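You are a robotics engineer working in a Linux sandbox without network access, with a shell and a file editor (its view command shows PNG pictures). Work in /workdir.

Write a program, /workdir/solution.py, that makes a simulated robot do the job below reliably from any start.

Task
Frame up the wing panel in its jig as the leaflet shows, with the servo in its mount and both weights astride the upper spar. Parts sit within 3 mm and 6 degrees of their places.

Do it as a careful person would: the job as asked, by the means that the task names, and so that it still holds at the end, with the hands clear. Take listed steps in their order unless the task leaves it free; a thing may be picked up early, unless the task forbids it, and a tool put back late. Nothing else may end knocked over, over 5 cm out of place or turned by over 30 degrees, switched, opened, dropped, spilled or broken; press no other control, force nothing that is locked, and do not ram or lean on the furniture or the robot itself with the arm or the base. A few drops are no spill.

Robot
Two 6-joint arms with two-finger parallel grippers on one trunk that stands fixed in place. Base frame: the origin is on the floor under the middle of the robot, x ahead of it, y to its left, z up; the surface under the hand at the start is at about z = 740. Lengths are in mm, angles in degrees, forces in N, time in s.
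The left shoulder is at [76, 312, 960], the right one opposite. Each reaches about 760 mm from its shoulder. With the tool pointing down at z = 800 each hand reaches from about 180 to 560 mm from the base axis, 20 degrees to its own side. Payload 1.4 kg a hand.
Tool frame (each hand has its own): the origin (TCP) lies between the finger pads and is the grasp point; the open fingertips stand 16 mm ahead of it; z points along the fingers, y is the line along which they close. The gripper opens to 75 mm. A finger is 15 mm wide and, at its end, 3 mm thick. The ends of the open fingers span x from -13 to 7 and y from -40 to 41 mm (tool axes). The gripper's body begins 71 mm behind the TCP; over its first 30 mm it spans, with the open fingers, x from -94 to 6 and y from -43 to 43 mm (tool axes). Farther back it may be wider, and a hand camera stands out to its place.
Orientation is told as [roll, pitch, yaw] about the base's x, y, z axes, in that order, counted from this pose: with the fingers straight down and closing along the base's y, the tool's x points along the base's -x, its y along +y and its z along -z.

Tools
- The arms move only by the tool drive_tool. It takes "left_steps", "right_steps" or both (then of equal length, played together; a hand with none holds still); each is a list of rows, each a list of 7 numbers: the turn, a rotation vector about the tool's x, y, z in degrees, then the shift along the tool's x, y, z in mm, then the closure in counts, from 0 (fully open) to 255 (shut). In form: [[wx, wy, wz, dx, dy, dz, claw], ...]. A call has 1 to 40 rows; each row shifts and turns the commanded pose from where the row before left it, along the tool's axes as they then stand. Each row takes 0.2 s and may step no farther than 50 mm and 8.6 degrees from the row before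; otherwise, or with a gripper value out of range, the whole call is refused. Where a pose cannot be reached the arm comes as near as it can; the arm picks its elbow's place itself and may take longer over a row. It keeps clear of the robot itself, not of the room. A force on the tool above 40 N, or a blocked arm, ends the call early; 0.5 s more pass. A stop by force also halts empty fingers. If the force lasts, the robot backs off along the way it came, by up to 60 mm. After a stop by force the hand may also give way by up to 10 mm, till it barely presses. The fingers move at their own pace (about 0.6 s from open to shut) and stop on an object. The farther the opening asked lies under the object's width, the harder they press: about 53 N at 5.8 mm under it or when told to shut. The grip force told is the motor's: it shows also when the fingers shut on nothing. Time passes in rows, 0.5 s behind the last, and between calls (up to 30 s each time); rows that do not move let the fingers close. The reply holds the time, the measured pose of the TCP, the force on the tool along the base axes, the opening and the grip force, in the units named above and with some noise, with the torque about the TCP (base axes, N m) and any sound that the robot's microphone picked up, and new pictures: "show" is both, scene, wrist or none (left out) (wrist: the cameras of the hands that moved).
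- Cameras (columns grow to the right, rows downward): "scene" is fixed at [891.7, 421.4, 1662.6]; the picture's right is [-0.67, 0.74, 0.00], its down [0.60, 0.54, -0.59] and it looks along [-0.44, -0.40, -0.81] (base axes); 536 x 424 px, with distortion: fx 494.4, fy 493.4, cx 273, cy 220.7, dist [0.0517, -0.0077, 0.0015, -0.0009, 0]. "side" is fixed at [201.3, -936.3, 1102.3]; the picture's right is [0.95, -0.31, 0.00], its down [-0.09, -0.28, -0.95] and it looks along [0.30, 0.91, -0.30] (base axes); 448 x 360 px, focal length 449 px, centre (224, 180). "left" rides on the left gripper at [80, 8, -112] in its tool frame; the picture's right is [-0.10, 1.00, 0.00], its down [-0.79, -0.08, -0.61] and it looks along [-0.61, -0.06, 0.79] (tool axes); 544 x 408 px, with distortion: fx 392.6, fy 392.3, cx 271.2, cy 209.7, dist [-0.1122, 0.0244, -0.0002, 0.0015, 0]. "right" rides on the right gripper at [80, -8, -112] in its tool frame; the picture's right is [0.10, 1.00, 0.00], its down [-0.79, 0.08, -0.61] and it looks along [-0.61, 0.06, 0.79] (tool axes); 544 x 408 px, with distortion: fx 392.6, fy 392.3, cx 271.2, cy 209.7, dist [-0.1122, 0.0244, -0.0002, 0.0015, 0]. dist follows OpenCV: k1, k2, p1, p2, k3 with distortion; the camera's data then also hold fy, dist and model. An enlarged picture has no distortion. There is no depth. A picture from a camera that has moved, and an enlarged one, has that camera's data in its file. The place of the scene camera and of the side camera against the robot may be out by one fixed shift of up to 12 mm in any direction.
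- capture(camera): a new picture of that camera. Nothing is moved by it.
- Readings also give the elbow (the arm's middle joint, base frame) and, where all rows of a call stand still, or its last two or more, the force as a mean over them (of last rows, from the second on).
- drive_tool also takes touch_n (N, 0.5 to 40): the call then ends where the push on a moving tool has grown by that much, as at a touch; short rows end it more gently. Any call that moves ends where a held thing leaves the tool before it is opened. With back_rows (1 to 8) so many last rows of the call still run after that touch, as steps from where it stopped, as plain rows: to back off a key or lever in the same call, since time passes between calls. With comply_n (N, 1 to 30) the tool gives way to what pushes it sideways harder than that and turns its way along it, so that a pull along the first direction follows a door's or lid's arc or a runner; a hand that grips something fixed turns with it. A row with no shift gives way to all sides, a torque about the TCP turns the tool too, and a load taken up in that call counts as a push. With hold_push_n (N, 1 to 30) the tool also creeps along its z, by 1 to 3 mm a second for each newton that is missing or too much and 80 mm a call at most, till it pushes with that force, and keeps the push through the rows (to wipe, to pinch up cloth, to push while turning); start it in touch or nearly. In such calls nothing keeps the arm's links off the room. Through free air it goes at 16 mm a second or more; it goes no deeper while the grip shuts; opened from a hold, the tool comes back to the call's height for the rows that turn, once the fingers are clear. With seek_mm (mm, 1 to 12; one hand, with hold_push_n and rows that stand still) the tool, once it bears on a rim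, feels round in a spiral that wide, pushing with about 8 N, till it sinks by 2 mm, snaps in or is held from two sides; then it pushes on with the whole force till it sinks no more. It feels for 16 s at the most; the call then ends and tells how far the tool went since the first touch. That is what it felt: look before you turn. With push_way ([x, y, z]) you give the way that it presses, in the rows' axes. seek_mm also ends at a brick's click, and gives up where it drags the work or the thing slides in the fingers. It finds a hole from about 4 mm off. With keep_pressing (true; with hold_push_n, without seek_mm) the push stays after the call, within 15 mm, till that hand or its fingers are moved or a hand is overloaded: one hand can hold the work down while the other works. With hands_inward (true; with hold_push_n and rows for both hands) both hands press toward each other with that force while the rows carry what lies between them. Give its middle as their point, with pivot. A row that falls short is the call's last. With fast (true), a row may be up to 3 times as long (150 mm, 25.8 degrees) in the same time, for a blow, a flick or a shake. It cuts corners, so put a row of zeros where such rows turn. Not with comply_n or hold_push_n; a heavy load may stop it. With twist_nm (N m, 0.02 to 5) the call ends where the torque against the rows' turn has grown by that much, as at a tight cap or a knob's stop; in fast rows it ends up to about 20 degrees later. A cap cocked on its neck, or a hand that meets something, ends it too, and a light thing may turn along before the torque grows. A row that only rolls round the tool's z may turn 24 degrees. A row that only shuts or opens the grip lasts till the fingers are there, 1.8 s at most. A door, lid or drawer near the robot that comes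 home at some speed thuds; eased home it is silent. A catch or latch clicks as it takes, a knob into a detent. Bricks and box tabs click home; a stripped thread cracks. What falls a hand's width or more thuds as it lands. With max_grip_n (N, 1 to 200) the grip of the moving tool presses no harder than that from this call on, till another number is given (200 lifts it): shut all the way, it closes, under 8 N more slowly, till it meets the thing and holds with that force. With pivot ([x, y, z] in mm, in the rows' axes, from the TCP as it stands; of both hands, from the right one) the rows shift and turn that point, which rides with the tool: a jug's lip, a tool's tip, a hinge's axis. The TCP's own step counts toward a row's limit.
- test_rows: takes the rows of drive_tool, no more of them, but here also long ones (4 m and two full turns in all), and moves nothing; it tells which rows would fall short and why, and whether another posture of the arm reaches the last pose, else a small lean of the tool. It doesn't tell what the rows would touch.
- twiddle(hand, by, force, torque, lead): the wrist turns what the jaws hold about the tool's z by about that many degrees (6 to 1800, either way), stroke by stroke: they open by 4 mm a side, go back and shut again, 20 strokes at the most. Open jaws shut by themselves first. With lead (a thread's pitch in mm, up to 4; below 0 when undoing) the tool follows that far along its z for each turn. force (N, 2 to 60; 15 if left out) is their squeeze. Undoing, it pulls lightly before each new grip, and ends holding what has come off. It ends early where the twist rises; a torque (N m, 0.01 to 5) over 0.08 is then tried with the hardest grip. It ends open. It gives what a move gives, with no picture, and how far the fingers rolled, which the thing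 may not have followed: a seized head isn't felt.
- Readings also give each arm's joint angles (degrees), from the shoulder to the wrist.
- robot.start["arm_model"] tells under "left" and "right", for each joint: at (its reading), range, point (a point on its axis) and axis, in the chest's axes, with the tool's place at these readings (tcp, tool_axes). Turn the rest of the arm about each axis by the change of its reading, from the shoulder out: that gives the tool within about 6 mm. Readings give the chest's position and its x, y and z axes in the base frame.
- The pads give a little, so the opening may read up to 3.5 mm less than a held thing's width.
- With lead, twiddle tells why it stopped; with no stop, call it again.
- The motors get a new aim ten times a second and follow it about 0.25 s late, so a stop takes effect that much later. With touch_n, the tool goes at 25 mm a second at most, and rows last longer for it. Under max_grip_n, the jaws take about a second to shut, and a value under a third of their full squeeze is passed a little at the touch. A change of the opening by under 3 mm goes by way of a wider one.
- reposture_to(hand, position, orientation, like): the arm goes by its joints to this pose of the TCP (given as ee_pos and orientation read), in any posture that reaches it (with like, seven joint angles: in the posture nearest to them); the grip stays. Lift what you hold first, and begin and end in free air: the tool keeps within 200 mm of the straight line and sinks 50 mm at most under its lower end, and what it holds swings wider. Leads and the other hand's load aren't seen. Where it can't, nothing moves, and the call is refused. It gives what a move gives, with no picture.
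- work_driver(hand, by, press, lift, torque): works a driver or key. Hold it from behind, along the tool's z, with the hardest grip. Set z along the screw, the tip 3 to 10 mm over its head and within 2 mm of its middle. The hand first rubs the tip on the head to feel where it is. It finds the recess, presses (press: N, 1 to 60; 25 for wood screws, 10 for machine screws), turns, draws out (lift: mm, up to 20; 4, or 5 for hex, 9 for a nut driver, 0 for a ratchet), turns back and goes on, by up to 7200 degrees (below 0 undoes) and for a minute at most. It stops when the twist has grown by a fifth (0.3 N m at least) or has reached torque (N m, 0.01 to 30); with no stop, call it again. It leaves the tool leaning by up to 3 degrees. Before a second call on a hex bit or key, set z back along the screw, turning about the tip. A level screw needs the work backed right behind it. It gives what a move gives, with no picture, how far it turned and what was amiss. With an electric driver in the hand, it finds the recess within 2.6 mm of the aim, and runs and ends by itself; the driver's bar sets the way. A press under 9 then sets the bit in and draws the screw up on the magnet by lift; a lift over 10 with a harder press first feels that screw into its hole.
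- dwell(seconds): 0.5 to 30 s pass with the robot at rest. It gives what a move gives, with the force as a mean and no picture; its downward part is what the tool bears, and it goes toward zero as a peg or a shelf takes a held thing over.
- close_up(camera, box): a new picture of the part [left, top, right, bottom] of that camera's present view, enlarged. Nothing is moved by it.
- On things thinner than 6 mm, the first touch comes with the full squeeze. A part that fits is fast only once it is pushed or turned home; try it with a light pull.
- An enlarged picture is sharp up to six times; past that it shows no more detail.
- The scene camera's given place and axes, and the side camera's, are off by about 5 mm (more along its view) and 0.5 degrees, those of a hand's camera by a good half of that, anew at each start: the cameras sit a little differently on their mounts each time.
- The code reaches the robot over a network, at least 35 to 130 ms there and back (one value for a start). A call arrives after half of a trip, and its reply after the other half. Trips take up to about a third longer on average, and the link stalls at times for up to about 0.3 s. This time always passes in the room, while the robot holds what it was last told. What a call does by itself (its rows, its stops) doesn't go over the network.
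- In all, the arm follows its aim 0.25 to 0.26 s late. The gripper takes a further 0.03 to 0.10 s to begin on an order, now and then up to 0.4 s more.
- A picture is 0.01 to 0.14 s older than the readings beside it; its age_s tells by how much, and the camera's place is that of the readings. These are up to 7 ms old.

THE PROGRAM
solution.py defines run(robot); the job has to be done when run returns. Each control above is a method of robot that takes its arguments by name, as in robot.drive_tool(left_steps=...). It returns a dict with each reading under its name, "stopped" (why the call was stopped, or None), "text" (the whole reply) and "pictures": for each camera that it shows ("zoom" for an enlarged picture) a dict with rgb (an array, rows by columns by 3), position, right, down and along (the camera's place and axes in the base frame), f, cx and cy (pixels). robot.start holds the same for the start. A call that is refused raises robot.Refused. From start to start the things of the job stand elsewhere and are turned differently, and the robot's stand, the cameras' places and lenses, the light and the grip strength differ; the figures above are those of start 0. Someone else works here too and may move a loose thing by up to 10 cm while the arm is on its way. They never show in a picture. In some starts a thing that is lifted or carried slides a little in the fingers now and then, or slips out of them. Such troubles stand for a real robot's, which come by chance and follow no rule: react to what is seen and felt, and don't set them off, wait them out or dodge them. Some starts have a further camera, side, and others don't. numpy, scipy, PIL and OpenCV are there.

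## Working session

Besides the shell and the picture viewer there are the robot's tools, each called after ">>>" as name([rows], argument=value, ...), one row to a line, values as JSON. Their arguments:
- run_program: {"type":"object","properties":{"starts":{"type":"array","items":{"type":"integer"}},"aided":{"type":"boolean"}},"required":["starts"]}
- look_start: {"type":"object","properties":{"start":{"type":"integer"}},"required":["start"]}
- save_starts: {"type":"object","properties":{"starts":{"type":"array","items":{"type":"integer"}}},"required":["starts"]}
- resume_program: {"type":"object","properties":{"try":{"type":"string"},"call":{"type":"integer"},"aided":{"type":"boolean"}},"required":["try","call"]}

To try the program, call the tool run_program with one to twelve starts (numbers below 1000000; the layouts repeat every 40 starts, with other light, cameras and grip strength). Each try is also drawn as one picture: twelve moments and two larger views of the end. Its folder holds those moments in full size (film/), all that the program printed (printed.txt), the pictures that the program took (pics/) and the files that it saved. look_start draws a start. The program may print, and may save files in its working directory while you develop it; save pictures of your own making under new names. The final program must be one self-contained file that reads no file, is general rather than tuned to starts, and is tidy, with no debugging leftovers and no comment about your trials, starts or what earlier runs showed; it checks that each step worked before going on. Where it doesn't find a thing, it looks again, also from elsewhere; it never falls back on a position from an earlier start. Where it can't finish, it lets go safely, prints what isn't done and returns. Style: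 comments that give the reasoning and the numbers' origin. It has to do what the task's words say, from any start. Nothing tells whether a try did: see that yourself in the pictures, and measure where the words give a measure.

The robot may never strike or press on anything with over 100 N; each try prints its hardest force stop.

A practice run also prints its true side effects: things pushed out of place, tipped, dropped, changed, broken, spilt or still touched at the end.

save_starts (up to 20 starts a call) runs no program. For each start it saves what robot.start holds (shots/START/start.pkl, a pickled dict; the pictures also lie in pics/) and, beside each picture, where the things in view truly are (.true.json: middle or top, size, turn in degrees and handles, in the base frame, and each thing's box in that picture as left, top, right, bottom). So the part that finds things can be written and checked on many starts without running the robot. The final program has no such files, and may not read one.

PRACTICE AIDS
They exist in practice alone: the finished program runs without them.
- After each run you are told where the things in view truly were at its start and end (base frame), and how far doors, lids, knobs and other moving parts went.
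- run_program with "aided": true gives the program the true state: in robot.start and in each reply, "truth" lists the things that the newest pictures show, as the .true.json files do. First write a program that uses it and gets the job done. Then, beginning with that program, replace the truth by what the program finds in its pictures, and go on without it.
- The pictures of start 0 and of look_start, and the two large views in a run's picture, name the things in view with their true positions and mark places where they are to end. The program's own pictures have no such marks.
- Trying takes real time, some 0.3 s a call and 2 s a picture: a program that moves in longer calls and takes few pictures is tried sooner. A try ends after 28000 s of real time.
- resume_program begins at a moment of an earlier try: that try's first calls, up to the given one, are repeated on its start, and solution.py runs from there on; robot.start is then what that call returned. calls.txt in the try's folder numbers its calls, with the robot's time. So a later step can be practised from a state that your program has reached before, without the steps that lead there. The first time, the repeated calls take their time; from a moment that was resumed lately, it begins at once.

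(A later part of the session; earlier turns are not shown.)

```bash
cd /workdir; cat src/65_finding* src/30_models*
```

```text
# ======================================================================================
# Finding parts: first in the racks, else by colour anywhere on the bench.
# ======================================================================================

# Points to look at.  The bench's near edge has its own, since the robot's chest may hide it from the others.
NEAR_SPOTS = ([(-165, y) for y in (110, 330, -110, -330)] + [(-20, 500)]
              + [(-220, y) for y in (0, 150, -150, 300, -300, 450)])
FAR_SPOTS = [(-30, y) for y in (-530, -690, -310, 0, 310)] + [(110, y) for y in (-520, -200, 200, 480)]
# Measured warmth of a rib's top edge, which tells balsa from plywood, and of the whole, which tells brown from orange.
RIB_WARMTHS = {BALSA_RIB: (.1, .38), BROWN_RIB: (.62, .6), ORANGE_RIB: (.7, .88)}
RING = np.array([(np.cos(a), np.sin(a), 0) for a in np.arange(12) * 30 * DEG])


def hue_masks(view):
    """Which pixels pass each colour test; the limits lie midway between the paints' measured hues."""
    red, blue, light = view.hues()
    around = cv2.medianBlur(np.clip(light, 0, 255).astype(np.uint8), 2 * int(view.f / 9) + 1)
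    glaring = (view.smooth.max(2) > .933 * view.white) & (light > 1.03 * around)
    masks = dict(red=(red > .5) & (blue > -.3), brass=(blue < np.where(glaring, -.04, -.6)) & (red < .45),
                 wood=red - blue > np.where(glaring, .02, .2))
    shadowed = grown(masks['red'] | masks['brass'], 4)
    masks['dark'] = (light < .55 * np.maximum(around, np.median(light))) & (abs(red) < .2) & (abs(blue) < .25) & ~shadowed
    return masks


def bare(backdrop, hue):
    """The pixels in which nothing known could have this hue."""
    grounds = ('unknown', 'mat') + ('plate', 'blue', 'robot') * (hue != 'dark') + ('balsa', 'spruce') * (hue in ('dark', 'red'))
    return ~grown(~np.isin(backdrop.paint, [PAINT[paint] for paint in grounds]), 2)


def footprint(points):
    """The convex outline of points on a level, anticlockwise."""
    return cv2.convexHull(points[:, :2].astype(np.float32))[:, 0].astype(float)


def encloses(outline, points):
    outward = (np.roll(outline, -1, 0) - outline)[:, ::-1] * (1, -1)
    return (points[:, :2] @ outward.T <= (outline * outward).sum(1)).all(1)


class Patch:
    """Pixels of one hue, as points on the level just over the mat, with their area in mm2."""

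    def __init__(self, hue, points, area):
        self.hue, self.points, self.area = hue, points, area
        self.middle, self.axis = points.mean(0), long_axis(points)
        self.slope = np.degrees(np.arctan2(self.axis[1], self.axis[0]))

    def could_be(self, kind, least):
        """least: the share of the part's long, narrow side that must show.  Shadows are longer and thinner than blocks."""
        short, middling, long = np.sort(kind.size)
        length = np.ptp(self.points @ self.axis)
        return (self.hue == kind.hue and least * short * long < self.area < 5 * middling * long
                and (not isinstance(kind, Block) or length < min(3.5 * long, self.area / least / 8)))


class Finder(Cell):
    def __init__(self, robot):
        super().__init__(robot)
        self.leads = []                    # patches that have not been looked into

    def patches(self, shot, hue, backdrop):
        """The patches of a hue that nothing known explains."""
        coloured, gaps = hue_masks(shot.view)[hue], int(shot.view.f / 150)
        new = grown(~grown(~(coloured & bare(backdrop, hue)), 1), 1)      # without specks and fringes
        joined = new = ~grown(~grown(new, gaps), gaps)
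        for _ in range(int(shot.view.f / 30)):     # a part that lies on others stands out only between them
            joined = grown(joined, 1) & (coloured | new)
        found = []
        for pixels in blobs(joined, 30):
            pixels = pixels[encloses(footprint(pixels[new[tuple(pixels.T[::-1])]]), pixels)]
            points = shot.ground(pixels, MAT_Z + 7)
            area = (apply(inv(shot.T), points)[:, 2] ** 3).sum() / shot.view.f ** 2 / (shot.T[2, 3] - MAT_Z - 7)
            if 50 < area < 20000:
                x, y, _ = points.mean(0)
                if TABLE_X[0] < x < TABLE_X[1] and TABLE_Y[0] < y < TABLE_Y[1]:
                    found.append(Patch(hue, points[::len(points) // 300 + 1], area))
        return found

    def outline_guesses(self, shot, thing, backdrop, near):
        """(score, pose) pairs in which a long part's outline would cover the patch nearest to a point."""
        kind, patches = thing.kind, [patch for patch in self.patches(shot, thing.kind.hue, backdrop) if patch.area > 150]
        if not patches:
            return []
        patch = min(patches, key=lambda patch: np.linalg.norm(patch.points - near, axis=1).min() - patch.area / 50)
        points, area, centre, axis = patch.points, patch.area, patch.middle, patch.axis
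        level = np.median(self.relief(centre).under(centre + 16 * RING))
        slope = patch.slope + 90 * isinstance(kind, Strip)
        spots, scored = kind.solid.corners - kind.middle, []
        for rest, yaw in product(kind.RESTS, (slope, slope + 180)[:2 - kind.reversible]):
            R = (at(yaw=yaw) @ rest)[:3, :3]
            middle = shot.ground(shot.pixels(centre), level - (spots @ R[2]).min())
            outline = footprint(shot.ground(shot.pixels(middle + spots @ R.T), centre[2]))
            size = cv2.contourArea(outline.astype(np.float32))
            along, reach = points @ axis, outline @ axis[:2]
            # A patch may be cut short or joined to another, so the part may lie at either end of it.
            ends = along.min() - reach.min(), along.max() - reach.max()
            for shift in (np.mean(ends), *(ends if abs(ends[0] - ends[1]) > 12 else ())):
                inside = encloses(outline, points - shift * axis).mean() * area
                scored.append((inside / (area + size - inside), pose(R, middle + shift * axis) @ at(*-kind.middle)))
        return scored

    def swept_guesses(self, shot, thing, backdrop, near):
        """(score, pose) pairs for a block near a point, on any of its faces, and leaning where there is a step."""
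        kind, rings = thing.kind, self.relief(near).under(near + np.multiply.outer((18, 28, 40), RING))
        heights = rings[np.argmax(np.ptp(rings, axis=1) > 6)]
        downhill = -(heights - heights.mean()) @ RING
        axis = np.cross(UP, downhill) / max(np.linalg.norm(downhill), 1e-9)
        leans = (0, 13, 26, 39) if np.ptp(heights) > 6 else (0,)
        middle = shot.ground(shot.pixels(near), np.median(heights) + kind.size.min() / 2)
        poses = [inv(shot.T) @ pose(turn(axis * lean * DEG), middle) @ at(yaw=yaw) @ rest @ at(*-kind.middle)
                 for rest in kind.RESTS for lean in leans for yaw in range(0, 360 // (1 + kind.reversible), 10)]
        coloured = hue_masks(shot.view)[kind.hue] & bare(backdrop, kind.hue)
        return [(score, shot.T @ T) for score, T in sweep(backdrop, kind.solid, poses, coloured)]

    def guesses(self, shot, thing, backdrop, near):
        """The best few resting poses that differ from each other."""
        kind, distinct = thing.kind, []
        scored = (self.swept_guesses if isinstance(kind, Block) else self.outline_guesses)(shot, thing, backdrop, near)
        for _, T in sorted(scored, key=lambda item: -item[0]):
            if len(distinct) < kind.GUESSES and all(kind.differ(T, other, 8, 20) for other in distinct):
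                distinct.append(T)
        rested = [T for guess in distinct for T in self.rests(shot, thing, guess)]
        return rested if isinstance(kind, Block) else [self.sloped(shot, thing, T) for T in rested]

    def sloped(self, shot, thing, T):
        """A long part with one end let down as far as it will go."""
        middle, points = apply(T, thing.kind.middle), apply(T, thing.kind.surface)
        relief, across = self.relief(middle), np.cross(UP, long_axis(points))
        T = max((swung(T, middle, across * slope * DEG) for slope in np.arange(-12, 12.1, .5)),
                key=lambda P: relief.clearance(apply(P, thing.kind.surface), -1))
        return self.rests(shot, thing, T)[0]

    @staticmethod
    def fills(shot, backdrop, kind, T):
        """Any pair of edges may fit a strip, so an unexplained colour must lie between them and end there."""
        drawing = Drawing(shot.view, [(kind.solid, inv(shot.T) @ T)], backdrop.up, backdrop)
        coloured, ground, light = hue_masks(shot.view)[kind.hue], bare(backdrop, kind.hue), shot.view.smooth.mean(2)
        inside = drawing.face >= drawing.first
        around = grown(inside, 7) & ~grown(inside, 3) & ground
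        if isinstance(kind, Block):        # its shape tells enough, and gloss and shadows hide its hue
            return (inside & ground & coloured).sum() > .12 * inside.sum() and (around & coloured).sum() < .6 * around.sum()
        if ((inside & ground & coloured).sum() <= max(.3 * (inside & ground).sum(), .12 * inside.sum())
                or (around & coloured).sum() >= .3 * around.sum()):
            return False
        # A wooden floor beyond the bench has the hue of balsa, but lies in the shade.
        expected = np.exp(drawing.looks[drawing.face[inside], 1].mean()) * np.percentile(light[around], 75)
        return np.median(light[inside]) > .45 * expected

    def candidates(self, shot, thing, backdrop, near):
        """The poses near a point in which the part fits this picture fairly."""
        kind, found = thing.kind, []
        cov = carried(at(*kind.middle), kind.GUESSED)
        for T in self.guesses(shot, thing, backdrop, near):
            sighting = self.sight(shot, backdrop, kind, T, cov)
            if sighting.good(.4):
                sighting = self.sight(shot, backdrop, kind, self.rests(shot, thing, sighting.T)[0], cov / 9)
                if self.fills(shot, backdrop, kind, sighting.T):
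                    found.append(self.rests(shot, thing, sighting.T)[0])
        return found

    def identify(self, looks, thing, poses):
        """Of some poses, the sighting that fits some (shot, backdrop) pairs best, and whether that is beyond doubt."""
        kind, rated = thing.kind, []
        for T in poses:
            sightings = [self.sight(*look, kind, T, carried(at(*kind.middle), kind.GUESSED / 9)) for look in looks]
            shot, best = max(zip(looks, sightings), key=lambda pair: pair[1].merit(2))
            rated.append((sum(sighting.merit(2) for sighting in sightings), best, shot[0]))
        merit, best, shot = max(rated, key=lambda item: item[0], default=(0, None, None))
        if best is None or not best.good(.6, 60):
            return Sighting(None, None), False
        rival = max([other[0] for other in rated if kind.differ(best.T, other[1].T, np.inf, 45)], default=0)
        best.T = self.settle(shot, thing, best.T)
        return best, best.good(.8) and merit - rival > .25 * best.count

    def look_into(self, kind, point, slope, T, side):
        """A close look at a patch with its long axis at some heading, or at the part if its pose T is roughly known."""
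        if not isinstance(kind, Strip):
            yaws = (0, 30, -30, 60, -60, 90, -90) if side == 0 else np.array([75, 100, 50, -75, -100]) * (-1) ** side
            return self.look_at(point, 220, 2.2 if isinstance(kind, Block) else 1.3, yaws, (-10, -10, -10, 25)[side])
        if side in (1, 2) and T is not None:       # which way round a strip lies shows best in its end
            end = (-1) ** side
            yaw = (heading(T) - 90 * end + 180) % 360 - 180
            return self.look_at(apply(T, (0, 150 * end, 4)), 200, 2.2, yaw + np.array([0, 20, -20, 40, -40]), -20)
        yaws = slope % 180 - 90 + np.array([0, 180, -180, 20, -20] if side % 2 == 0 else [180, -180, 30, -30])
        return self.look_at(point, 300, 1, yaws, -10 if side < 2 else -35)

    def inspect(self, thing, lead):
        """Looks closely at a patch, and from further sides while it is unsure how the part lies."""
        point, looks, poses, best = lead.middle, [], [], Sighting(None, None)
        for side in range(4):
            try:
                shot = self.look_into(thing.kind, point, lead.slope, best.T, side)
            except Unreachable:
                continue
            looks.append((shot, self.backdrop(shot)))
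            poses += self.candidates(shot, thing, looks[-1][1], point)
            best, sure = self.identify(looks, thing, poses)
            if best.T is not None:
                aimed, point = point, apply(best.T, thing.kind.middle)
                if sure and np.linalg.norm((point - aimed)[:2]) < 40:
                    break
            elif len(looks) > 1 and not poses:
                break
        thing.T = best.T if best.good(thing.kind.KNOWN_BY) else None
        return thing.T is not None

    def survey(self, x, y, lean):
        """Notes the unexplained patches round a point."""
        shot = self.look_at((x, y, MAT_Z), 380, lean=lean)
        backdrop = self.backdrop(shot)
        for hue in sorted({thing.kind.hue for thing in self.things if thing.T is None}):
            self.leads += self.patches(shot, hue, backdrop)

    def follow_leads(self, thing, least):
        """Looks into the patches that could be the part, largest first."""
        kind = thing.kind
        for lead in sorted((lead for lead in self.leads if lead.could_be(kind, least)), key=lambda lead: -lead.area):
            if lead in self.leads:
                others = [other for other in self.leads if other is not lead]
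                self.leads = [other for other in others if other.hue != kind.hue or np.linalg.norm(other.middle - lead.middle) > 25]
                if self.inspect(thing, lead):
                    if lead.area > 2.3 * np.sort(kind.size)[1:].prod():      # two weights side by side
                        self.leads.append(lead)
                    return

    def follow_hint(self, thing):
        thing.T, seen = thing.hints.pop(), False
        try:
            seen = self.locate(self.look_over(thing), thing, thing.kind.KNOWN_BY)
        finally:
            thing.T = thing.T if seen else None

    def find(self, thing):
        """Searches the bench, beginning where the part was last seen, and then once more from other angles."""
        spots = NEAR_SPOTS + FAR_SPOTS if isinstance(thing.kind, Block) else FAR_SPOTS + NEAR_SPOTS
        if thing.last_seen is not None:
            x, y, _ = thing.last_seen
            spots = ([(max(x + ahead, -220), y) for ahead in (20, -70, 110)]
                     + sorted(spots, key=lambda spot: abs(spot[1] - y)))
            self.leads = []
        tries = [(self.follow_hint, thing)] * len(thing.hints) + [(self.follow_leads, thing, .6)]
        for aside, lean in (0, 0), (-70, -30):
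            for x, y in spots:
                tries += [(self.survey, x, y + aside, lean), (self.follow_leads, thing, .6)]
            tries += [(self.follow_leads, thing, .15)]
        thing.sought = True
        for action, *arguments in tries:
            if thing.T is None:
                try:
                    action(*arguments)
                except Trouble as trouble:
                    print(trouble)
        return thing.T is not None

    def warmths(self, shot, rib):
        """How warm a rib in the rack looks, along its top edge and all over; None if it is not seen there."""
        red, blue, light = shot.view.hues()
        backdrop = self.backdrop(shot, rib)
        drawing = Drawing(shot.view, [(rib.kind.solid, inv(shot.T) @ rib.T)], backdrop.up, backdrop)
        x, own = np.r_[-72:-62:3, -49:-33:3, 40:72:4], drawing.face >= drawing.first      # x: between the notches
        pixels = shot.pixels(apply(rib.T, np.c_[x, 0 * x, rib_height(x)])).round()
        column, row = np.clip(pixels, 0, np.array(own.shape[::-1]) - 1).astype(int).T
        top = row[own[row, column]], column[own[row, column]]
        if len(top[0]) >= 10:
            warmths = np.median((red - blue)[top]), np.median((red - blue)[own])
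            if warmths[0] > .2 or np.median(light[top]) > 1.2 * np.median(light[drawing.paint == PAINT['mat']]):
                return warmths

    def stock_ribs(self):
        """Shares the kit's kinds out among the ribs in their rack, as their colours fit best."""
        ribs, found = [Thing(BALSA_RIB, at(RACK_X, y, MAT_Z)) for y in RACK_SLOTS], {}
        self.things = ribs
        for yaws in (-25, 0, 25), (25, 45, 0), (-50, -70):
            unseen = [rib for rib in ribs if found.get(rib) is None]
            if unseen:
                shot = self.look_at((20, np.mean([rib.T[1, 3] for rib in unseen]), 0), 270, yaws=yaws)
                found.update({rib: self.warmths(shot, rib) for rib in unseen})
        self.things = [rib for rib in ribs if found[rib] is not None]
        kinds = [kind for kind in RIB_WARMTHS for _ in range(KIT[kind])]
        misfits = [[np.linalg.norm(np.subtract(found[rib], RIB_WARMTHS[kind])) ** 2 for kind in kinds]
                   for rib in self.things]
        for rib, kind in zip(*linear_sum_assignment(np.reshape(misfits, (-1, len(kinds))))):
            self.things[rib].kind = kinds[kind]

    def stock_strips(self):
        """Tries each kind of strip on each lane of their rack; lanes that seem empty get a look from another angle."""
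        empty = list(LANES)
        for lean in -10, -40:
            if empty:
                shot = self.look_at((-120, np.mean(empty), 0), 270, lean=lean)
                backdrop = self.backdrop(shot)
                for y in list(empty):
                    tries = [(self.sight(shot, backdrop, kind, at(LANE_X, y, LANE_Z, yaw=90), kind.LYING), kind)
                             for kind in KIT if isinstance(kind, Strip)
                             and sum(thing.kind is kind for thing in self.things) < KIT[kind]]
                    sighting, kind = max(tries, key=lambda item: item[0].share * item[0].good())
                    if sighting.good():
                        self.things.append(Thing(kind, sighting.T))
                        empty.remove(y)

    def take_stock(self):
        self.stock_ribs()
        self.stock_strips()
        for kind, count in KIT.items():
            self.things += [Thing(kind) for _ in range(count - sum(thing.kind is kind for thing in self.things))]

# ======================================================================================
# Models, measured from close-ups.  The jig's frame has its origin on the plate under the
# middle of the fifth rib, x along the chord toward the trailing edge, y toward the root.
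# Each part is drawn as it lies in the finished panel, with its origin on its underside.
# ======================================================================================

SLOTS = 152 - 38. * np.arange(9)         # y of the nine ribs, from the root
SPAR_X, CARBON_X = -25., (-55., 32.)
MAT_Z, TABLE_Z = -14., -26.
TABLE_X, TABLE_Y = (-240., 175.), (-680., 640.)      # up to the leaflet, and to the wall at the root end
RACK_X, RACK_SLOTS = 35., 201 + 28. * np.arange(9)     # the rack for ribs, on the mat beyond the root
LANE_X, LANE_Z, LANES = -35., -2., (-222., -259., -296., -333., -370., -414.)      # the rack for strips
HALF_SPAN, FENCE_TOP = 156., 26.


def clip(middle, inner, height):
    """The outlines of a clip's two jaws; their chamfers take a part that is up to 1.6 mm off."""
    jaw = (inner, 0), (inner + 5, 0), (inner + 5, height), (inner + 1.2, height), (inner, height - 2.5)
    return [[(middle + s * across, z) for across, z in jaw] for s in (-1, 1)]


def rib_clips(y, paint):
    return [prism(jaw, 0, x - 6, x + 6, paint) for jaw in clip(y, 2.4, 7.6) for x in (-43, 55)]


def jig_solid():
    """The jig and the two racks that are fixed beside it."""
    pieces = [box((-102, 122), (-175, 175), (MAT_Z, 0), 'plate'), box((-90, 110), (164.7, 172), (0, .1), 'red')]
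    pieces += [jaw for y in SLOTS for jaw in rib_clips(y, 'blue')]
    pieces += [prism(jaw, 1, y - 6, y + 6, 'blue') for jaw in clip(SPAR_X, 4.4, 5.5) for y in (133, -95)]
    for s in (-1, 1):
        pieces += [box(x, (95 * s - 12, 95 * s + 12), (0, 6), 'blue') for x in ((-93.8, -87.8), (101.8, 107.8))]
        fence = (156.8, 0), (164.7, 0), (164.7, FENCE_TOP), (158.9, FENCE_TOP), (156.8, 19)
        pieces.append(prism([(s * y, z) for y, z in fence], 0, -90, 110, 'spruce'))
        pieces.append(box((LANE_X + 100 * s - 6, LANE_X + 100 * s + 6), (-434, -205), (MAT_Z, LANE_Z), 'spruce'))
    pieces += [moved(jaw, at(RACK_X, 0, MAT_Z)) for y in RACK_SLOTS for jaw in rib_clips(y, 'spruce')]
    return union(pieces)


def mat_solid():
    mat = box((-200, 130), (-440, 450), (TABLE_Z, MAT_Z), 'brown')
    mat.paints[1] = PAINT['mat']
    return mat


RIB_TOP = np.array([(-75, 12.8), (-67, 18.7), (-58.4, 21.7), (-51.6, 24.3), (-40, 27.1), (-29.4, 27.6),
                    (-20.6, 27.6), (-5, 27), (15, 23.7), (28.6, 20.4), (35.4, 18.8), (75, 7.8)])
NOTCH_FLOORS = {CARBON_X[0]: 17.2, SPAR_X: 20., CARBON_X[1]: 13.7}
RECESS_X, RECESS_FLOOR = 5., 18.         # the orange ribs' seat for the mount


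def rib_height(x):
    return np.interp(x, *RIB_TOP.T)


def rib_solid(paint):
    """Every notch is 0.8 mm wider than what goes into it."""
    cuts = [(x, 4.4 if x == SPAR_X else 3.4, floor) for x, floor in NOTCH_FLOORS.items()]
    cuts += [(RECESS_X, 16.4, RECESS_FLOOR)] * (paint == 'orange')
    pieces = [[(x, z)] for x, z in RIB_TOP if all(abs(x - middle) > half + .1 for middle, half, _ in cuts)]
    for middle, half, floor in cuts:
        a, b = middle - half, middle + half
        pieces.append([(a, rib_height(a)), (a, floor), (b, floor), (b, rib_height(b))])
    under = [(75, 0), (SPAR_X + 4.4, 0), (SPAR_X + 4.4, 8.3), (SPAR_X - 4.4, 8.3), (SPAR_X - 4.4, 0), (-75, 0)]
    return prism(sum(sorted(pieces), []) + under, 1, -2, 2, paint)


def strip(outline, paint):
    return prism(outline, 1, -HALF_SPAN, HALF_SPAN, paint)


def mount_solid():
    """A flange 32 x 42 x 3 on a body 32 x 33 x 8, with a hole 12.8 x 23.8."""
    side = [(-16.5, 0), (16.5, 0), (16.5, 8), (21, 8), (21, 11), (-21, 11), (-21, 8), (-16.5, 8)]
    end = [(11.9, 0), (16.5, 0), (16.5, 8), (21, 8), (21, 11), (11.9, 11)]
    return union([prism(side, 0, *x, 'red') for x in ((-16, -6.4), (6.4, 16))]
                 + [prism([(s * y, z) for y, z in end], 0, -6.4, 6.4, 'red') for s in (-1, 1)])


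def servo_solid():
    """Body, two tabs, the label, and the hub toward -y with its white horn."""
    hub = [(5.5 * np.cos(a), 5.5 * np.sin(a) - 5.7) for a in np.arange(12) * 30 * DEG]
    return union([box((-6, 6), (-11.5, 11.5), (0, 22.3), 'black'), prism(hub, 2, 22.3, 25.5, 'black'),
                  box((-2, 2), (-8.1, 7.1), (25.5, 26.8), 'white'),
                  box((-6.05, -6), (-9.2, 9.2), (4, 10), 'spruce')]
                 + [box((-6, 6), y, (15.3, 16.8), 'black') for y in ((-16, -11.5), (11.5, 16))])


def weight_solid():
    outline = (-18, 0), (-5, 0), (-5, 10), (5, 10), (5, 0), (18, 0), (18, 26), (-18, 26)
    return prism(outline, 1, -13, 13, 'brass')


def fingers_solid(opening, paint='robot'):
    """The two fingers in the tool's frame: z, x from and to, and thickness, from the tip back."""
    rings = (16, -8, 5, 2.9), (-15.5, -29.5, 8.5, 6.1), (-57, -47, 9, 23)
    return union([loft([[(x, s * (opening / 2 + y), z) for x, y in ((b, 0), (b, t), (a, .8 * t), (a, 0))]
                        for z, a, b, t in rings], paint) for s in (-1, 1)])


JIG, MAT = jig_solid(), mat_solid()
CLIPS = np.array([(x, y + s, 5) for y in SLOTS for x in (-43, 55) for s in (-5, 5)]
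                 + [(SPAR_X + s, y, 4) for y in (133, -95) for s in (-7, 7)]
                 + [(x, y, 4) for x in (-91, 105) for y in (-95, 95)])      # middles of the blue pieces
CHEST_FRONT, CHEST_TOP = 155., 893.      # the plate that bears the shoulders, in the base frame
CHEST = box((-100, CHEST_FRONT + 15), (-465, 465), (825, CHEST_TOP + 5), 'robot')
WRIST = union([box((-50, 12), (-72, 72), (-100, -56), 'robot'), box((-105, -50), (-50, 50), (-100, -62), 'robot'),
               box((-80, -8), (-36, 36), (-270, -100), 'robot')])
FINGERTIP = at(-1.5, 0, 16)              # the middle of the fingers' ends in the tool's frame
FINGER_POINTS = fingers_solid(1e-3).edge_points(1.5)
BODY_POINTS = union([WRIST, box((70, 106), (-22, 22), (-141, -105), 'robot')]).edge_points(25)     # with the camera
HAND_OUTLINE = np.vstack([fingers_solid(40).corners, BODY_POINTS])
```

```bash
cd /workdir; cat dev/lg.sh dev/hook.py; dev/lg.sh 030_start132 380 442
```

```text
#!/bin/bash
# lg.sh RUN FROM TO [grep pattern]
awk -v a=$2 -v b=$3 '$1>=a && $1<=b' /workdir/runs/$1/log.txt | grep -E "${4:-.}" | sed -E 's/^ *([0-9]+) +[0-9.\/]+ +/\1 /; s/ lead .*//; s/-0\.0/0/g; s/ +/ /g; s/\[ /[/g; s/ yaw / y/; s/ tilt / t/; s/tool \([^)]*\) (w [0-9.]+) (F \[[^]]*\]) held/\1 \2 held/; s/(look . jig [A-Za-z]+ [0-9.]+ [0-9]+ tipshift \[[^]]*\]).*/\1/; s/True/T/; s/ jig T//; s/tipshift //' | cut -c1-190

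# ---------------- development hook (not in the final program) ----------------
import pickle, base64, os, traceback, zlib, time as _time, builtins
np.set_printoptions(precision=1, suppress=True, linewidth=200)
KINDS = {k.name: k for k in KIT}
class Dev:
    calls = 0; t = 0.; truth = {}; log = None; job = None; last = None; pics = 0; replies = []
def log(*a):
    if Dev.log is not None:
        Dev.log.write('%4d %6.1f/%.0f ' % (Dev.calls, Dev.t, _time.time() - Dev.t0) + ' '.join(str(x) for x in a) + '\n'); Dev.log.flush()
def print(*a):
    log('PRINT', *a); builtins.print('[%d]' % Dev.calls, *a)
def fmt(T):
    if T is None: return 'None'
    return '(%.1f %.1f %.1f|%.1f %.1f %.1f)' % (*T[:3, 3], *Rotation.from_matrix(T[:3, :3]).as_euler('xyz', degrees=True))
def ftool(T): return fmt(T @ pose(TOOL_DOWN))
class Proxy:
    def __init__(s, r): s._r = r; s.start = r.start; s.Refused = r.Refused
    def __getattr__(s, name):
        f = getattr(s._r, name)
        def call(**k):
            Dev.calls += 1
            r = f(**k); Dev.t = r.get('t', Dev.t); Dev.last = r
            if 'truth' in r and r.get('pictures'): Dev.truth = r['truth']
            if r.get('pictures'): Dev.pics += 1
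            Dev.replies.append((Dev.calls, name, k, {a: b for a, b in r.items() if a not in ('pictures',)}))
            if r.get('stopped'): log('STOPPED', r['stopped'])
            extra = [l for l in r.get('text', '').split('\n') if any(w in l.lower() for w in ('sound', 'heard', 'thud', 'click', 'slid', 'short'))]
            if name == 'test_rows': log('  test', r['text'][:250]); extra = []
            if extra: log('TEXT', extra)
            return r
        return call
def dump(job):
    d = dict(cal=dict(job.calibration.__dict__), calls=Dev.calls, job={k: v for k, v in job.__dict__.items() if k not in ('calibration', 'arms', 'left', 'right', 'things', 'robot', 'find_jig', 'take_stock', 'tried', 'leads')})
    idx = lambda t: None if t is None else [i for i, o in enumerate(job.things) if o is t][0]
    d['arms'] = [dict({k: v for k, v in a.__dict__.items() if k not in ('robot', 'calibration', 'chain', 'load', 'lens', 'cell', 'move')}, move=a.move and (a.move.grasp.tool, a.move.grasp.width), chain=dict(a.chain.__dict__), load=idx(a.load),
                      lens=dict(a.lens, rgb=a.lens['rgb'].shape)) for a in job.arms]
    d['things'] = [dict({k: v for k, v in t.__dict__.items() if isinstance(v, (np.ndarray, int, float, bool, np.bool_, type(None), str, list))}, kind=t.kind.name, holder=t.holder and t.holder.side) for t in job.things]
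    return pickle.dumps(d)
def restore(blob, robot):
    d = pickle.loads(blob); job = object.__new__(_Job); job.__dict__.update(d['job']); job.robot = robot; job.tried = []; job.leads = []
    job.calibration = Calibration.__new__(Calibration); job.calibration.__dict__.update(d['cal'])
    job.arms = []
    for a in d['arms']:
        arm = Arm.__new__(Arm); arm.__dict__.update(a); arm.robot, arm.calibration = robot, job.calibration
        arm.chain = Chain.__new__(Chain); arm.chain.__dict__.update(a['chain']); arm.lens = dict(a['lens'], rgb=np.zeros(a['lens']['rgb'], np.uint8)); job.arms.append(arm)
        if arm.__dict__.get('move'): arm.move = Move(); arm.move.grasp = Grasp(*a['move'], 0)
    job.left, job.right = job.arms; job.things = []
    for t in d['things']:
        th = Thing(KINDS[t['kind']]); th.__dict__.update(t); th.kind = KINDS[t['kind']]; th.holder = t['holder'] and getattr(job, t['holder']); job.things.append(th)
    for arm in job.arms: arm.load = None if arm.load is None else job.things[arm.load]
    Dev.calls = d['calls']
    return job
def save_overlay(view, sightings, tag):
    if Dev.log is None: return
    im = cv2.resize(view.rgb.astype(np.uint8), None, fx=1.5, fy=1.5, interpolation=cv2.INTER_CUBIC)[..., ::-1].copy()
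    for s in sightings:
        if hasattr(s, 'edges'):
            for p, f in zip(view.project(s.edges.points), s.found):
                cv2.circle(im, tuple(np.round(((p + .5) * 1.5 - .5) * 8).astype(int)), 7, (0, 255, 0) if f else (0, 0, 255), -1, cv2.LINE_AA, 3)
    cv2.putText(im, '%d %s' % (Dev.calls, tag), (5, 22), 0, .7, (0, 255, 255), 2)
    Dev.files['%04d_%s.jpg' % (Dev.calls, tag.replace(' ', '_'))] = cv2.imencode('.jpg', im, [1, 85])[1].tobytes()
def truth_of(thing):
    """True middle minus estimated middle, in the jig frame."""
    things = Dev.truth.get('things', []) if isinstance(Dev.truth, dict) else Dev.truth
    if not things or thing.T is None or Dev.true_jig is None: return ''
    word = thing.kind.name.split()[0]
    c = [t for t in things if word in t['name'] and 'centre' in t]
    if not c: return ''
    m = thing.middle(); t = min(c, key=lambda t: np.linalg.norm(np.array(t['centre']) - Dev.true_jig - m))
    return 'TRUE %s yaw %s tilt %s off %s' % (np.array(t['centre']) - Dev.true_jig, t['yaw'], t['tilt'], np.array(t['centre']) - Dev.true_jig - m)
def wrap(cls, name, after, before=None):
    f = getattr(cls, name); static = any(isinstance(c.__dict__.get(name), staticmethod) for c in cls.__mro__)
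    def g(self, *a, **k):
        if before: before(self, *a, **k)
        r = f(*a, **k) if static else f(self, *a, **k)
        if after: after(r, self, *a, **k)
        return r
    setattr(cls, name, g)
_likelier, _track = likelier, track
def likelier(a, b):
    Dev.sighting = _likelier(a, b); Dev.alt = '[%.0f|%.0f]' % (a.merit(), b.merit()); return Dev.sighting
Dev.tracks = []
def track(*a, **k):
    s = Dev.sighting = _track(*a, **k); Dev.alt = ''; Dev.tracks = Dev.tracks[-200:] + [s]; return s
def _shot(r, self, arm, *a, **k):
    Dev.tracks = []; Dev.before = self.T.copy()
    if Dev.job is not None and Dev.log is not None:
        p = Dev.last['pictures']['zoom']
        Dev.files['%04d.snap' % Dev.calls] = pickle.dumps(dict(job=dump(Dev.job), side=arm.side, truth=Dev.truth, picture=dict(p, rgb=cv2.imencode('.png', p['rgb'])[1].tobytes())))
wrap(Shot, '__init__', _shot)
def _jig(r, self, shot):
    s = max(Dev.tracks, key=Sighting.merit) if Dev.tracks else Sighting(None, None)
    d = to_twist(inv(Dev.before) @ shot.T); tip = apply(inv(shot.arm.camera_mount()), (0, 0, 16))
    log('  look', shot.arm.side[0], 'jig', r, '%.2f %d' % (s.share, s.count), 'tipshift', apply(shot.T, tip) - apply(Dev.before, tip), 'tool', ftool(shot.arm.tool()))
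    Dev.jig_sighting = s
    if not r: save_overlay(shot.view, [s], 'nojig')
wrap(Cell, 'learn_from_jig', _jig)
wrap(Cell, 'learn_from_fingers', lambda r, self, arm: log('  fingers', arm.side, r, '%.2f %d' % (Dev.tracks[-1].share, Dev.tracks[-1].count), self.calibration.part(arm.side, Calibration.MOUNT) / [DEG, DEG, DEG, 1, 1, 1]))
def _loc(r, self, shot, thing, *a, **k):
    s = Dev.sighting; log('  locate', shot.arm.side[0], thing.kind.name, r, '%.2f %d' % (s.share, s.count), Dev.alt, fmt(thing.T), truth_of(thing)); save_overlay(shot.view, [s, Dev.jig_sighting], 'loc')
wrap(Cell, 'locate', _loc); wrap(Cell, 'locate_at', _loc)
def _load(r, self, shot, th, *a):
    s = Dev.sighting; t = to_twist(inv(FINGERTIP) @ th.T @ inv(Dev.held) @ FINGERTIP) / [DEG, DEG, DEG, 1, 1, 1]
    log('  load', 'own' if shot.arm is th.holder else 'side', r is not None, '%.2f %d' % (s.share, s.count), Dev.alt, fmt(th.where()), 'slid', t if shot.arm is th.holder else t[[1, 3, 5]], truth_of(th)); save_overlay(shot.view, [s, Dev.jig_sighting], 'load')
wrap(Cell, 'sight_load', _load, lambda self, shot, th, *a: setattr(Dev, 'held', th.T))
def _ident(r, self, looks, thing, poses):
    r = r[0].T, r[1], r[0]; shot = looks[-1][0]; mine = [s for s in Dev.tracks if hasattr(s, 'edges') and s.edges.view is shot.view and (r[0] is None or not thing.kind.differ(s.T, r[0], 15, 20))]
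    s = max(mine or [Sighting(None, None)], key=Sighting.merit)
    log('  identify', thing.kind.name, 'margin', r[1], len(looks), len(poses), '%.2f %d' % (r[2].share, r[2].count), fmt(r[0]), truth_of(Thing(thing.kind, r[0]))); save_overlay(shot.view, [s], 'ident'); Dev.sighting = s
wrap(Finder, 'identify', _ident, lambda *a, **k: setattr(Dev, 'tracks', []))
wrap(Finder, 'survey', lambda r, self, *a, **k: log('  leads', [(l.hue, l.middle[:2].round().tolist(), round(l.area), round(np.ptp(l.points @ l.axis))) for l in self.leads]))
def _play(r, self, aims, claw=None, **k):
    log('  play', self.side[0], len(aims), 'tool', ftool(self.tool()), 'w %.1f' % self.opening, 'F', np.array(Dev.last[self.side + '_ft_force']), ('held ' + fmt(self.load.where())) if self.load else '', 'lead', np.round(self.aimed - self.q, 2).tolist(), np.round(self.leads, 2).tolist())
wrap(Arm, 'play', _play)
def _follow(r, self, path, claw=None, free=True, forces=None):
    m = gap(self.chain.pose(path[-1]), self.chain.pose(self.q))[0]
    if free and m > 3: log('  miss %.1f F %.1f' % (m, self.force))
wrap(Arm, 'follow', _follow)
def _plan(m, self, thing, place):
    if m.grasp is None: return log(' PLAN none', thing.kind.name, fmt(thing.T))
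    t = m.grasp.tool @ FINGERTIP
    log(' PLAN', thing.kind.name, m.arm.side, 'tip', t[:3, 3], 'from', ftool(thing.T @ m.grasp.tool), 'to', ftool(m.place.T @ m.grasp.tool), 'cost %.1f' % m.cost, 'final', any(gap(m.place.T, w.T)[0] < .1 for w in place.ways(thing.kind)), 'open', m.opening, m.parting)
wrap(Planner, 'plan', _plan)
for _n in 'pick put line_up level_spar nudge is_home let_go check push_out recover find make_room review give_back withdraw'.split():
    if hasattr(Job, _n): wrap(Job, _n, (lambda n: lambda r, *a, **k: isinstance(r, (bool, np.bool_)) and log(' ', n, '->', r))(_n), (lambda n: lambda *a, **k: log(' ' + n.upper()))(_n))
def _stock(r, self):
    for t in self.things: log('  stock', t.kind.name, fmt(t.T), truth_of(t))
wrap(Finder, 'take_stock', _stock)
class Halt(BaseException): pass
def _before_install(self, *a, **k):
    n = sum(t.placed for t in self.things)
    Dev.files['step%02d.state' % n] = dump(self)
    log('STEP', n, STEPS[n][0] if n < len(STEPS) else '', 'pics', Dev.pics)
    if n >= STOP_AT: raise Halt
wrap(Job, 'install', None, _before_install)
_run, _Job = run, Job
def run(robot):
    global Job
    Dev.log = open('log.txt', 'w'); Dev.files = {}; Dev.true_jig = None; Dev.replies = []; Dev.calls = Dev.pics = 0; Dev.job = None
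    robot = Proxy(robot); t0 = Dev.t0 = _time.time()
    Dev.truth = robot.start.get('truth', [])
    things = Dev.truth.get('things', []) if isinstance(Dev.truth, dict) else Dev.truth
    if RESUME:
        blob, Dev.true_jig = pickle.loads(zlib.decompress(base64.b64decode(RESUME)))
    else:
        ribs = [t['centre'] for t in things if 'rib' in t['name']]
        if len(ribs) == 9: Dev.true_jig = np.array([ribs[0][0] - 35, min(r[1] for r in ribs) - 201, 766])
    Dev.files['true_jig'] = Dev.true_jig
    def make(robot):
        Dev.job = restore(blob, robot) if RESUME else _Job(robot)
        if RESUME:
            Dev.job.find_jig = Dev.job.take_stock = lambda: None
        return Dev.job
    class JobMaker:
        def __new__(cls, robot=None): return make(robot) if robot is not None else object.__new__(_Job)
    Job = JobMaker
    try:
        _run(robot)
    except Halt:
        print('halted')
    except Exception:
        log(traceback.format_exc()); print('CRASH', traceback.format_exc()[-200:])
    finally:
        Job = _Job
        builtins.print('calls %d pics %d t %.0f real %.0f' % (Dev.calls, Dev.pics, Dev.t, _time.time() - t0))
        Dev.files['replies'] = Dev.replies
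        pickle.dump(Dev.files, open('files.pkl', 'wb'))
380 look l 0.99 154 [-0.1 -2.3 0.1]
380 identify weight margin T 1 10 1.00 150 (54.0 470.0 -26.0|-0.2 0.0 152.8) 
380 find -> T
380 FIND
381 play l 23 tool (-199.1 14.2 80.4|0.0 -10.2 0.2) w 0.0 F [-0.5 0.1 0.7] 
382 look l jig False 1.00 30 [0. 0. 0.]
383 look l 0.98 298 [1.4 0.5 -0.5]
383 identify weight margin T 1 10 0.87 135 (-189.1 17.5 -14.0|0 -0.1 9.6) 
383 find -> T
383 PLAN mount left tip [-0. -0.4 6.1] from (-108.8 426.2 6.1|-0.2 -24.9 -4.9) to (-150.0 -37.3 6.0|0.0 -25.0 -90.0) cost 4.0 final False open 48 48
383 PICK
384 play l 35 tool (-108.3 425.7 24.9|-0.4 -25.2 -4.6) w 48.5 F [-1.1 -0.3 1.1] 
385 look l 0.91 224 [-2. -0.9 -1.7]
385 locate l mount T 0.97 93 [90|90] (-101.2 425.1 -14.0|0 0.2 84.8) TRUE [-101. 425. -9.] y-5.0 t0 off [0.2 -0.1 -0.5]
386 play l 8 tool (-108.5 427.2 5.4|0 -24.8 -4.9) w 48.5 F [-0.9 -0.4 1.1] 
387 look l 1.00 113 [-1. -0.4 -0.8]
387 locate l mount T 0.97 97 [94|86] (-101.3 425.0 -14.0|0.1 0.2 85.0) TRUE [-101. 425. -9.] y-5.0 t0 off [0.3 -0.1 -0.5]
388 play l 3 tool (-109.3 427.2 5.1|-0.2 -24.4 -4.9) w 31.6 F [-3.2 0. 0.9] 
388 PUT
390 play l 43 w 31.1 F [-0.2 -0.7 0. ] held (-148.2 -44.8 39.1|-0.1 -0.6 -0.1)
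391 look l 0.71 197 [2.7 2. 0.7]
391 load own T 0.90 71 (-144.6 -43.7 40.1|0.4 -0.9 -0.4) slid [0.1 0.2 0.7 0.6 -0.6 -0.4] TRUE [-145. -44. 45.] y-90.0 t1 off [-0.3 -0.2 -0.6]
392 look r 0.77 229 [-0. -0.2 -0.3]
392 load side T 0.77 66 [46|46] (-144.6 -44.1 39.4|0.3 -0.9 -0.4) slid [-0.1 -0. 0.7] TRUE [-145. -44. 45.] y-90.0 t1 off [-0.3 0.1 0.1]
392 LINE_UP
393 play l 26 w 31.1 F [0. -0.2 0. ] held (-152.5 -46.0 -7.8|0 0.5 -0.2)
394 look l 0.83 156 [1.5 -0.7 -1.3]
394 load own T 0.85 69 (-149.6 -48.8 -9.1|-0.1 0.5 -0.5) slid [0.4 0. 0.6 -0. -0.6 -0. ] TRUE [-150. -47. -2.] y-90.0 t0 off [-0.5 1.8 1.6]
395 play l 8 w 31.1 F [0.3 -0.2 -0.2] held (-151.2 -45.4 -8.8|0 0.1 0.2)
396 play l 10 w 31.1 F [-0.5 1.7 1.2] held (-150.4 -43.7 -15.4|0.3 0.1 0.1)
396 LET_GO
397 play l 3 tool (-150.6 -36.0 3.2|0.0 -24.5 -89.1) w 48.1 F [-0.3 -0.8 0.2] 
397 put -> T
398 play l 8 tool (-150.8 -35.6 32.0|-0.1 -24.4 -89.2) w 48.1 F [0.2 -0.1 -0.6] 
398 CHECK
399 look r 0.62 140 [0. 0. -0.1]
399 locate r mount T 0.98 119 [116|90] (-149.3 -44.5 -14.0|0 0.2 0.5) TRUE [-149. -45. -9.] y-90.0 t0 off [0.2 -0.5 -0.5]
399 PLAN mount right tip [0. 0.2 6. ] from (-149.2 -48.5 7.6|0.2 -10.0 90.5) to (5.0 -23.1 31.5|0.0 -10.0 90.0) cost 4.5 final T open 48 37
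399 PICK
400 play l 37 tool (-150.5 399.9 171.2|0.2 -40.3 -43.2) w 74.9 F [0.4 -0.3 -0.1] 
401 look l 0.93 785 [0.2 0.3 -0.1]
402 play r 32 tool (-148.7 -48.8 24.9|0.2 -10.0 90.3) w 48.4 F [0.9 0.3 1. ] 
403 look r 0.75 95 [-0.4 -0.8 0.4]
403 locate r mount T 0.88 105 [90|94] (-149.8 -45.0 -13.6|0.6 1.1 0.7) TRUE [-149. -45. -9.] y-90.0 t0 off [0.6 0.1 -0.9]
404 play r 8 tool (-149.6 -49.9 7.4|1.4 -10.6 90.5) w 48.4 F [0.5 -1.1 0.5] 
405 look r 0.75 107 [-0.3 -0.3 0.4]
405 locate r mount T 0.82 93 [73|75] (-149.5 -44.7 -14.0|0.3 0.2 0.4) TRUE [-149. -45. -9.] y-90.0 t0 off [0.5 -0.2 -0.5]
406 play r 3 tool (-150.0 -49.3 7.6|1.3 -10.6 90.8) w 31.6 F [-0.3 -1.4 0.5] 
406 PUT
407 play r 29 w 31.3 F [0.9 0. 0.9] held (5.9 -18.8 37.4|-0.1 0.0 0.1)
408 look r 0.96 182 [0. 0.6 0.5]
408 load own T 0.88 76 (5.9 -17.8 38.4|-0.3 -1.3 0.2) slid [1.1 0.1 -0.2 -0.9 0.2 -0.6] TRUE [6. -17. 43.] y-90.0 t1 off [0.2 0.8 -0.9]
409 look l 0.94 181 [-0. 0.1 -0.1]
409 load side T 0.93 38 [35|33] (5.9 -17.1 38.0|-0.3 -1.3 0.2) slid [0. -0.6 0.5] TRUE [6. -17. 43.] y-90.0 t1 off [0.2 0.1 -0.5]
409 LINE_UP
410 play r 8 w 31.3 F [-0.5 0.3 1. ] held (7.0 -17.1 24.9|5.9 -5.8 -0.4)
411 look r 0.94 207 [0.2 0.1 0.3]
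411 load own T 0.94 79 (7.1 -17.5 25.1|5.7 -5.2 -0.2) slid [0.3 -0. -0.1 -0. 0.2 0. ] TRUE [7. -18. 30.] y-90.0 t8 off [0.4 0.1 -0.5]
412 play r 27 w 31.3 F [-0.7 -0.1 1.4] held (3.6 -19.4 10.6|-0.1 0.1 0)
412 IS_HOME
413 look r 0.98 186 [0.1 -0.5 0.3]
413 load own T 0.84 73 (3.9 -19.9 9.9|0.3 -0.4 -0.1) slid [0.5 -0.3 -0.2 -0.3 0.3 0.7] TRUE [4. -20. 16.] y-90.0 t1 off [0.1 -0.1 0.6]
414 look l 0.92 246 [-0. 0.1 -0.1]
414 load side T 0.82 54 [42|44] (3.9 -20.4 10.6|-0.2 -0.4 -0.1) slid [0.5 0.4 -0.8] TRUE [4. -20. 16.] y-90.0 t1 off [0.1 0.4 -0.1]
414 is_home -> T
414 LET_GO
415 play r 3 tool (4.4 -26.0 32.9|0.3 -10.4 89.6) w 39.2 F [0.8 -0.3 1.1] 
416 play r 3 tool (4.4 -26.1 34.0|0.3 -10.4 89.6) w 43.3 F [-0.4 0.1 2. ] 
416 put -> T
417 play r 8 tool (3.2 -27.0 60.6|0.7 -10.3 89.7) w 43.1 F [-2.3 0.3 -1.9] 
417 miss 3.6 F 3.0
417 CHECK
418 look l jig False 0.54 109 [0. 0. 0.]
419 look l 0.83 473 [0. 0.2 0.2]
419 locate l mount False 0.56 48 [-62|11] (3.9 -20.4 10.6|-0.2 -0.4 -0.1) TRUE [4. -20. 42.] y-90.0 t1 off [0.1 0.4 25.9]
421 play r 44 tool (-16.8 -6.1 113.4|0.1 -10.1 -34.8) w 0.1 F [-1. -0.3 0.3] 
422 look r 0.74 285 [-0.7 0.1 0.5]
422 locate r mount T 0.90 119 [106|115] (6.9 -20.4 10.8|-1.1 2.1 -0.3) TRUE [4. -19. 22.] y-90.0 t5 off [-3.1 1.3 5.7]
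422 PLAN mount right tip [0. 1.4 3.2] from (7.5 -25.6 28.7|2.3 -18.8 89.0) to (5.0 -24.5 27.8|0.0 -20.0 90.0) cost 15.5 final T open 40 37
422 PICK
424 play r 45 tool (7.8 -26.2 50.1|2.3 -18.9 88.9) w 39.8 F [0.6 -0.4 0.6] 
425 look r 0.83 158 [0.1 -0.4 0.5]
425 locate r mount T 0.80 81 [11|61] (4.2 -22.1 19.0|-0.2 4.7 0.3) TRUE [4. -19. 22.] y-90.0 t5 off [-0.6 3. -2.5]
426 play r 7 tool (5.6 -26.6 38.0|4.8 -19.8 88.5) w 39.8 F [-0.2 0.1 -0.2] 
427 look r 0.82 133 [-0.7 -0.7 0.7]
427 locate r mount T 0.82 75 [6|59] (3.6 -22.8 19.3|0.0 5.2 0.3) TRUE [4. -19. 22.] y-90.0 t5 off [-0.1 3.8 -2.8]
428 play r 5 tool (5.0 -27.6 36.1|5.6 -20.0 88.4) w 39.8 F [0.4 -0.3 1.1] 
429 look r 0.80 137 [0.1 0.1 0.1]
429 locate r mount T 0.85 79 [16|65] (4.0 -23.0 19.3|0.2 5.2 0.5) TRUE [4. -19. 21.] y-90.0 t5 off [-0.5 4. -3.8]
430 play r 3 tool (5.5 -28.0 36.8|5.2 -20.0 88.5) w 31.3 F [1.2 0.2 0.2] 
430 PUT
431 play r 16 w 31.3 F [-0.5 0.3 0.6] held (5.1 -18.1 36.2|0.1 -0.1 0.0)
432 look r 0.79 167 [0.7 -1.1 0.3]
432 load own T 0.67 58 (6.0 -18.4 35.0|2.7 -1.1 -1.0) slid [1. -2.7 0.5 -1. 0. 1.5] TRUE [6. -16. 39.] y-90.0 t0 off [0.1 2.6 -1.5]
433 look l 0.66 126 [-0.1 -0. 0. ]
433 load side T 0.81 39 [30|30] (6.0 -16.6 33.7|0.2 -1.1 -1.0) slid [2.5 -1.4 1.9] TRUE [6. -16. 39.] y-90.0 t0 off [0.1 0.6 -0.2]
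433 LINE_UP
434 play r 5 w 31.3 F [-2.7 0.7 0.6] held (8.1 -15.1 25.9|6.0 -5.9 -0.3)
435 look r 0.74 185 [-0.1 1.1 -0.1]
435 load own T 0.94 78 (8.2 -14.0 25.4|5.9 -5.5 0.6) slid [0.2 0. 0.1 0. 0.1 0. ] TRUE [8. -14. 31.] y-89.0 t8 off [0.4 0.6 0.1]
436 play r 8 w 31.3 F [-1. -0.3 0.4] held (6.9 -16.2 25.5|5.7 -5.8 -0.4)
437 play r 27 w 31.3 F [-0.2 0. 1.5] held (1.6 -27.5 12.4|-1.5 0.9 -0.9)
437 IS_HOME
438 look r 0.74 145 [0.4 -2.8 0.7]
438 load own T 0.84 69 (2.2 -30.3 12.9|-2.8 0.2 -1.4) slid [0.7 1.2 0. -0.5 0.1 -0.3] TRUE [2. -30. 18.] y-91.0 t3 off [-0.2 0. -0.4]
439 look l 0.74 164 [0.1 0. -0. ]
439 load side T 0.61 37 [13|13] (2.2 -30.0 12.4|-2.8 0.2 -1.4) slid [-0. -0.1 0.5] TRUE [2. -30. 18.] y-91.0 t3 off [-0.2 -0.3 0.1]
439 is_home -> False
439 NUDGE
440 play r 22 w 31.3 F [1.9 -0.4 -0.2] held (1.5 -19.5 3.8|-0.6 0.8 0.1)
440 IS_HOME
441 look r 0.71 144 [-0.3 0.3 -0.7]
441 load own T 0.94 58 (1.2 -19.9 3.2|0.1 0.8 0.8) slid [0.4 -0.7 -0.6 0.2 0.2 -0.6] TRUE [1. -19. 9.] y-90.0 t2 off [-0.3 1. 0.3]
442 look l 0.65 182 [-0. 0. -0.]
442 load side False 0.64 9 [-8|4] (1.2 -19.9 3.2|0.1 0.8 0.8) slid [0. -0. 0.] TRUE [1. -19. 9.] y-90.0 t2 off [-0.3 1. 0.3]
442 is_home -> False
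```

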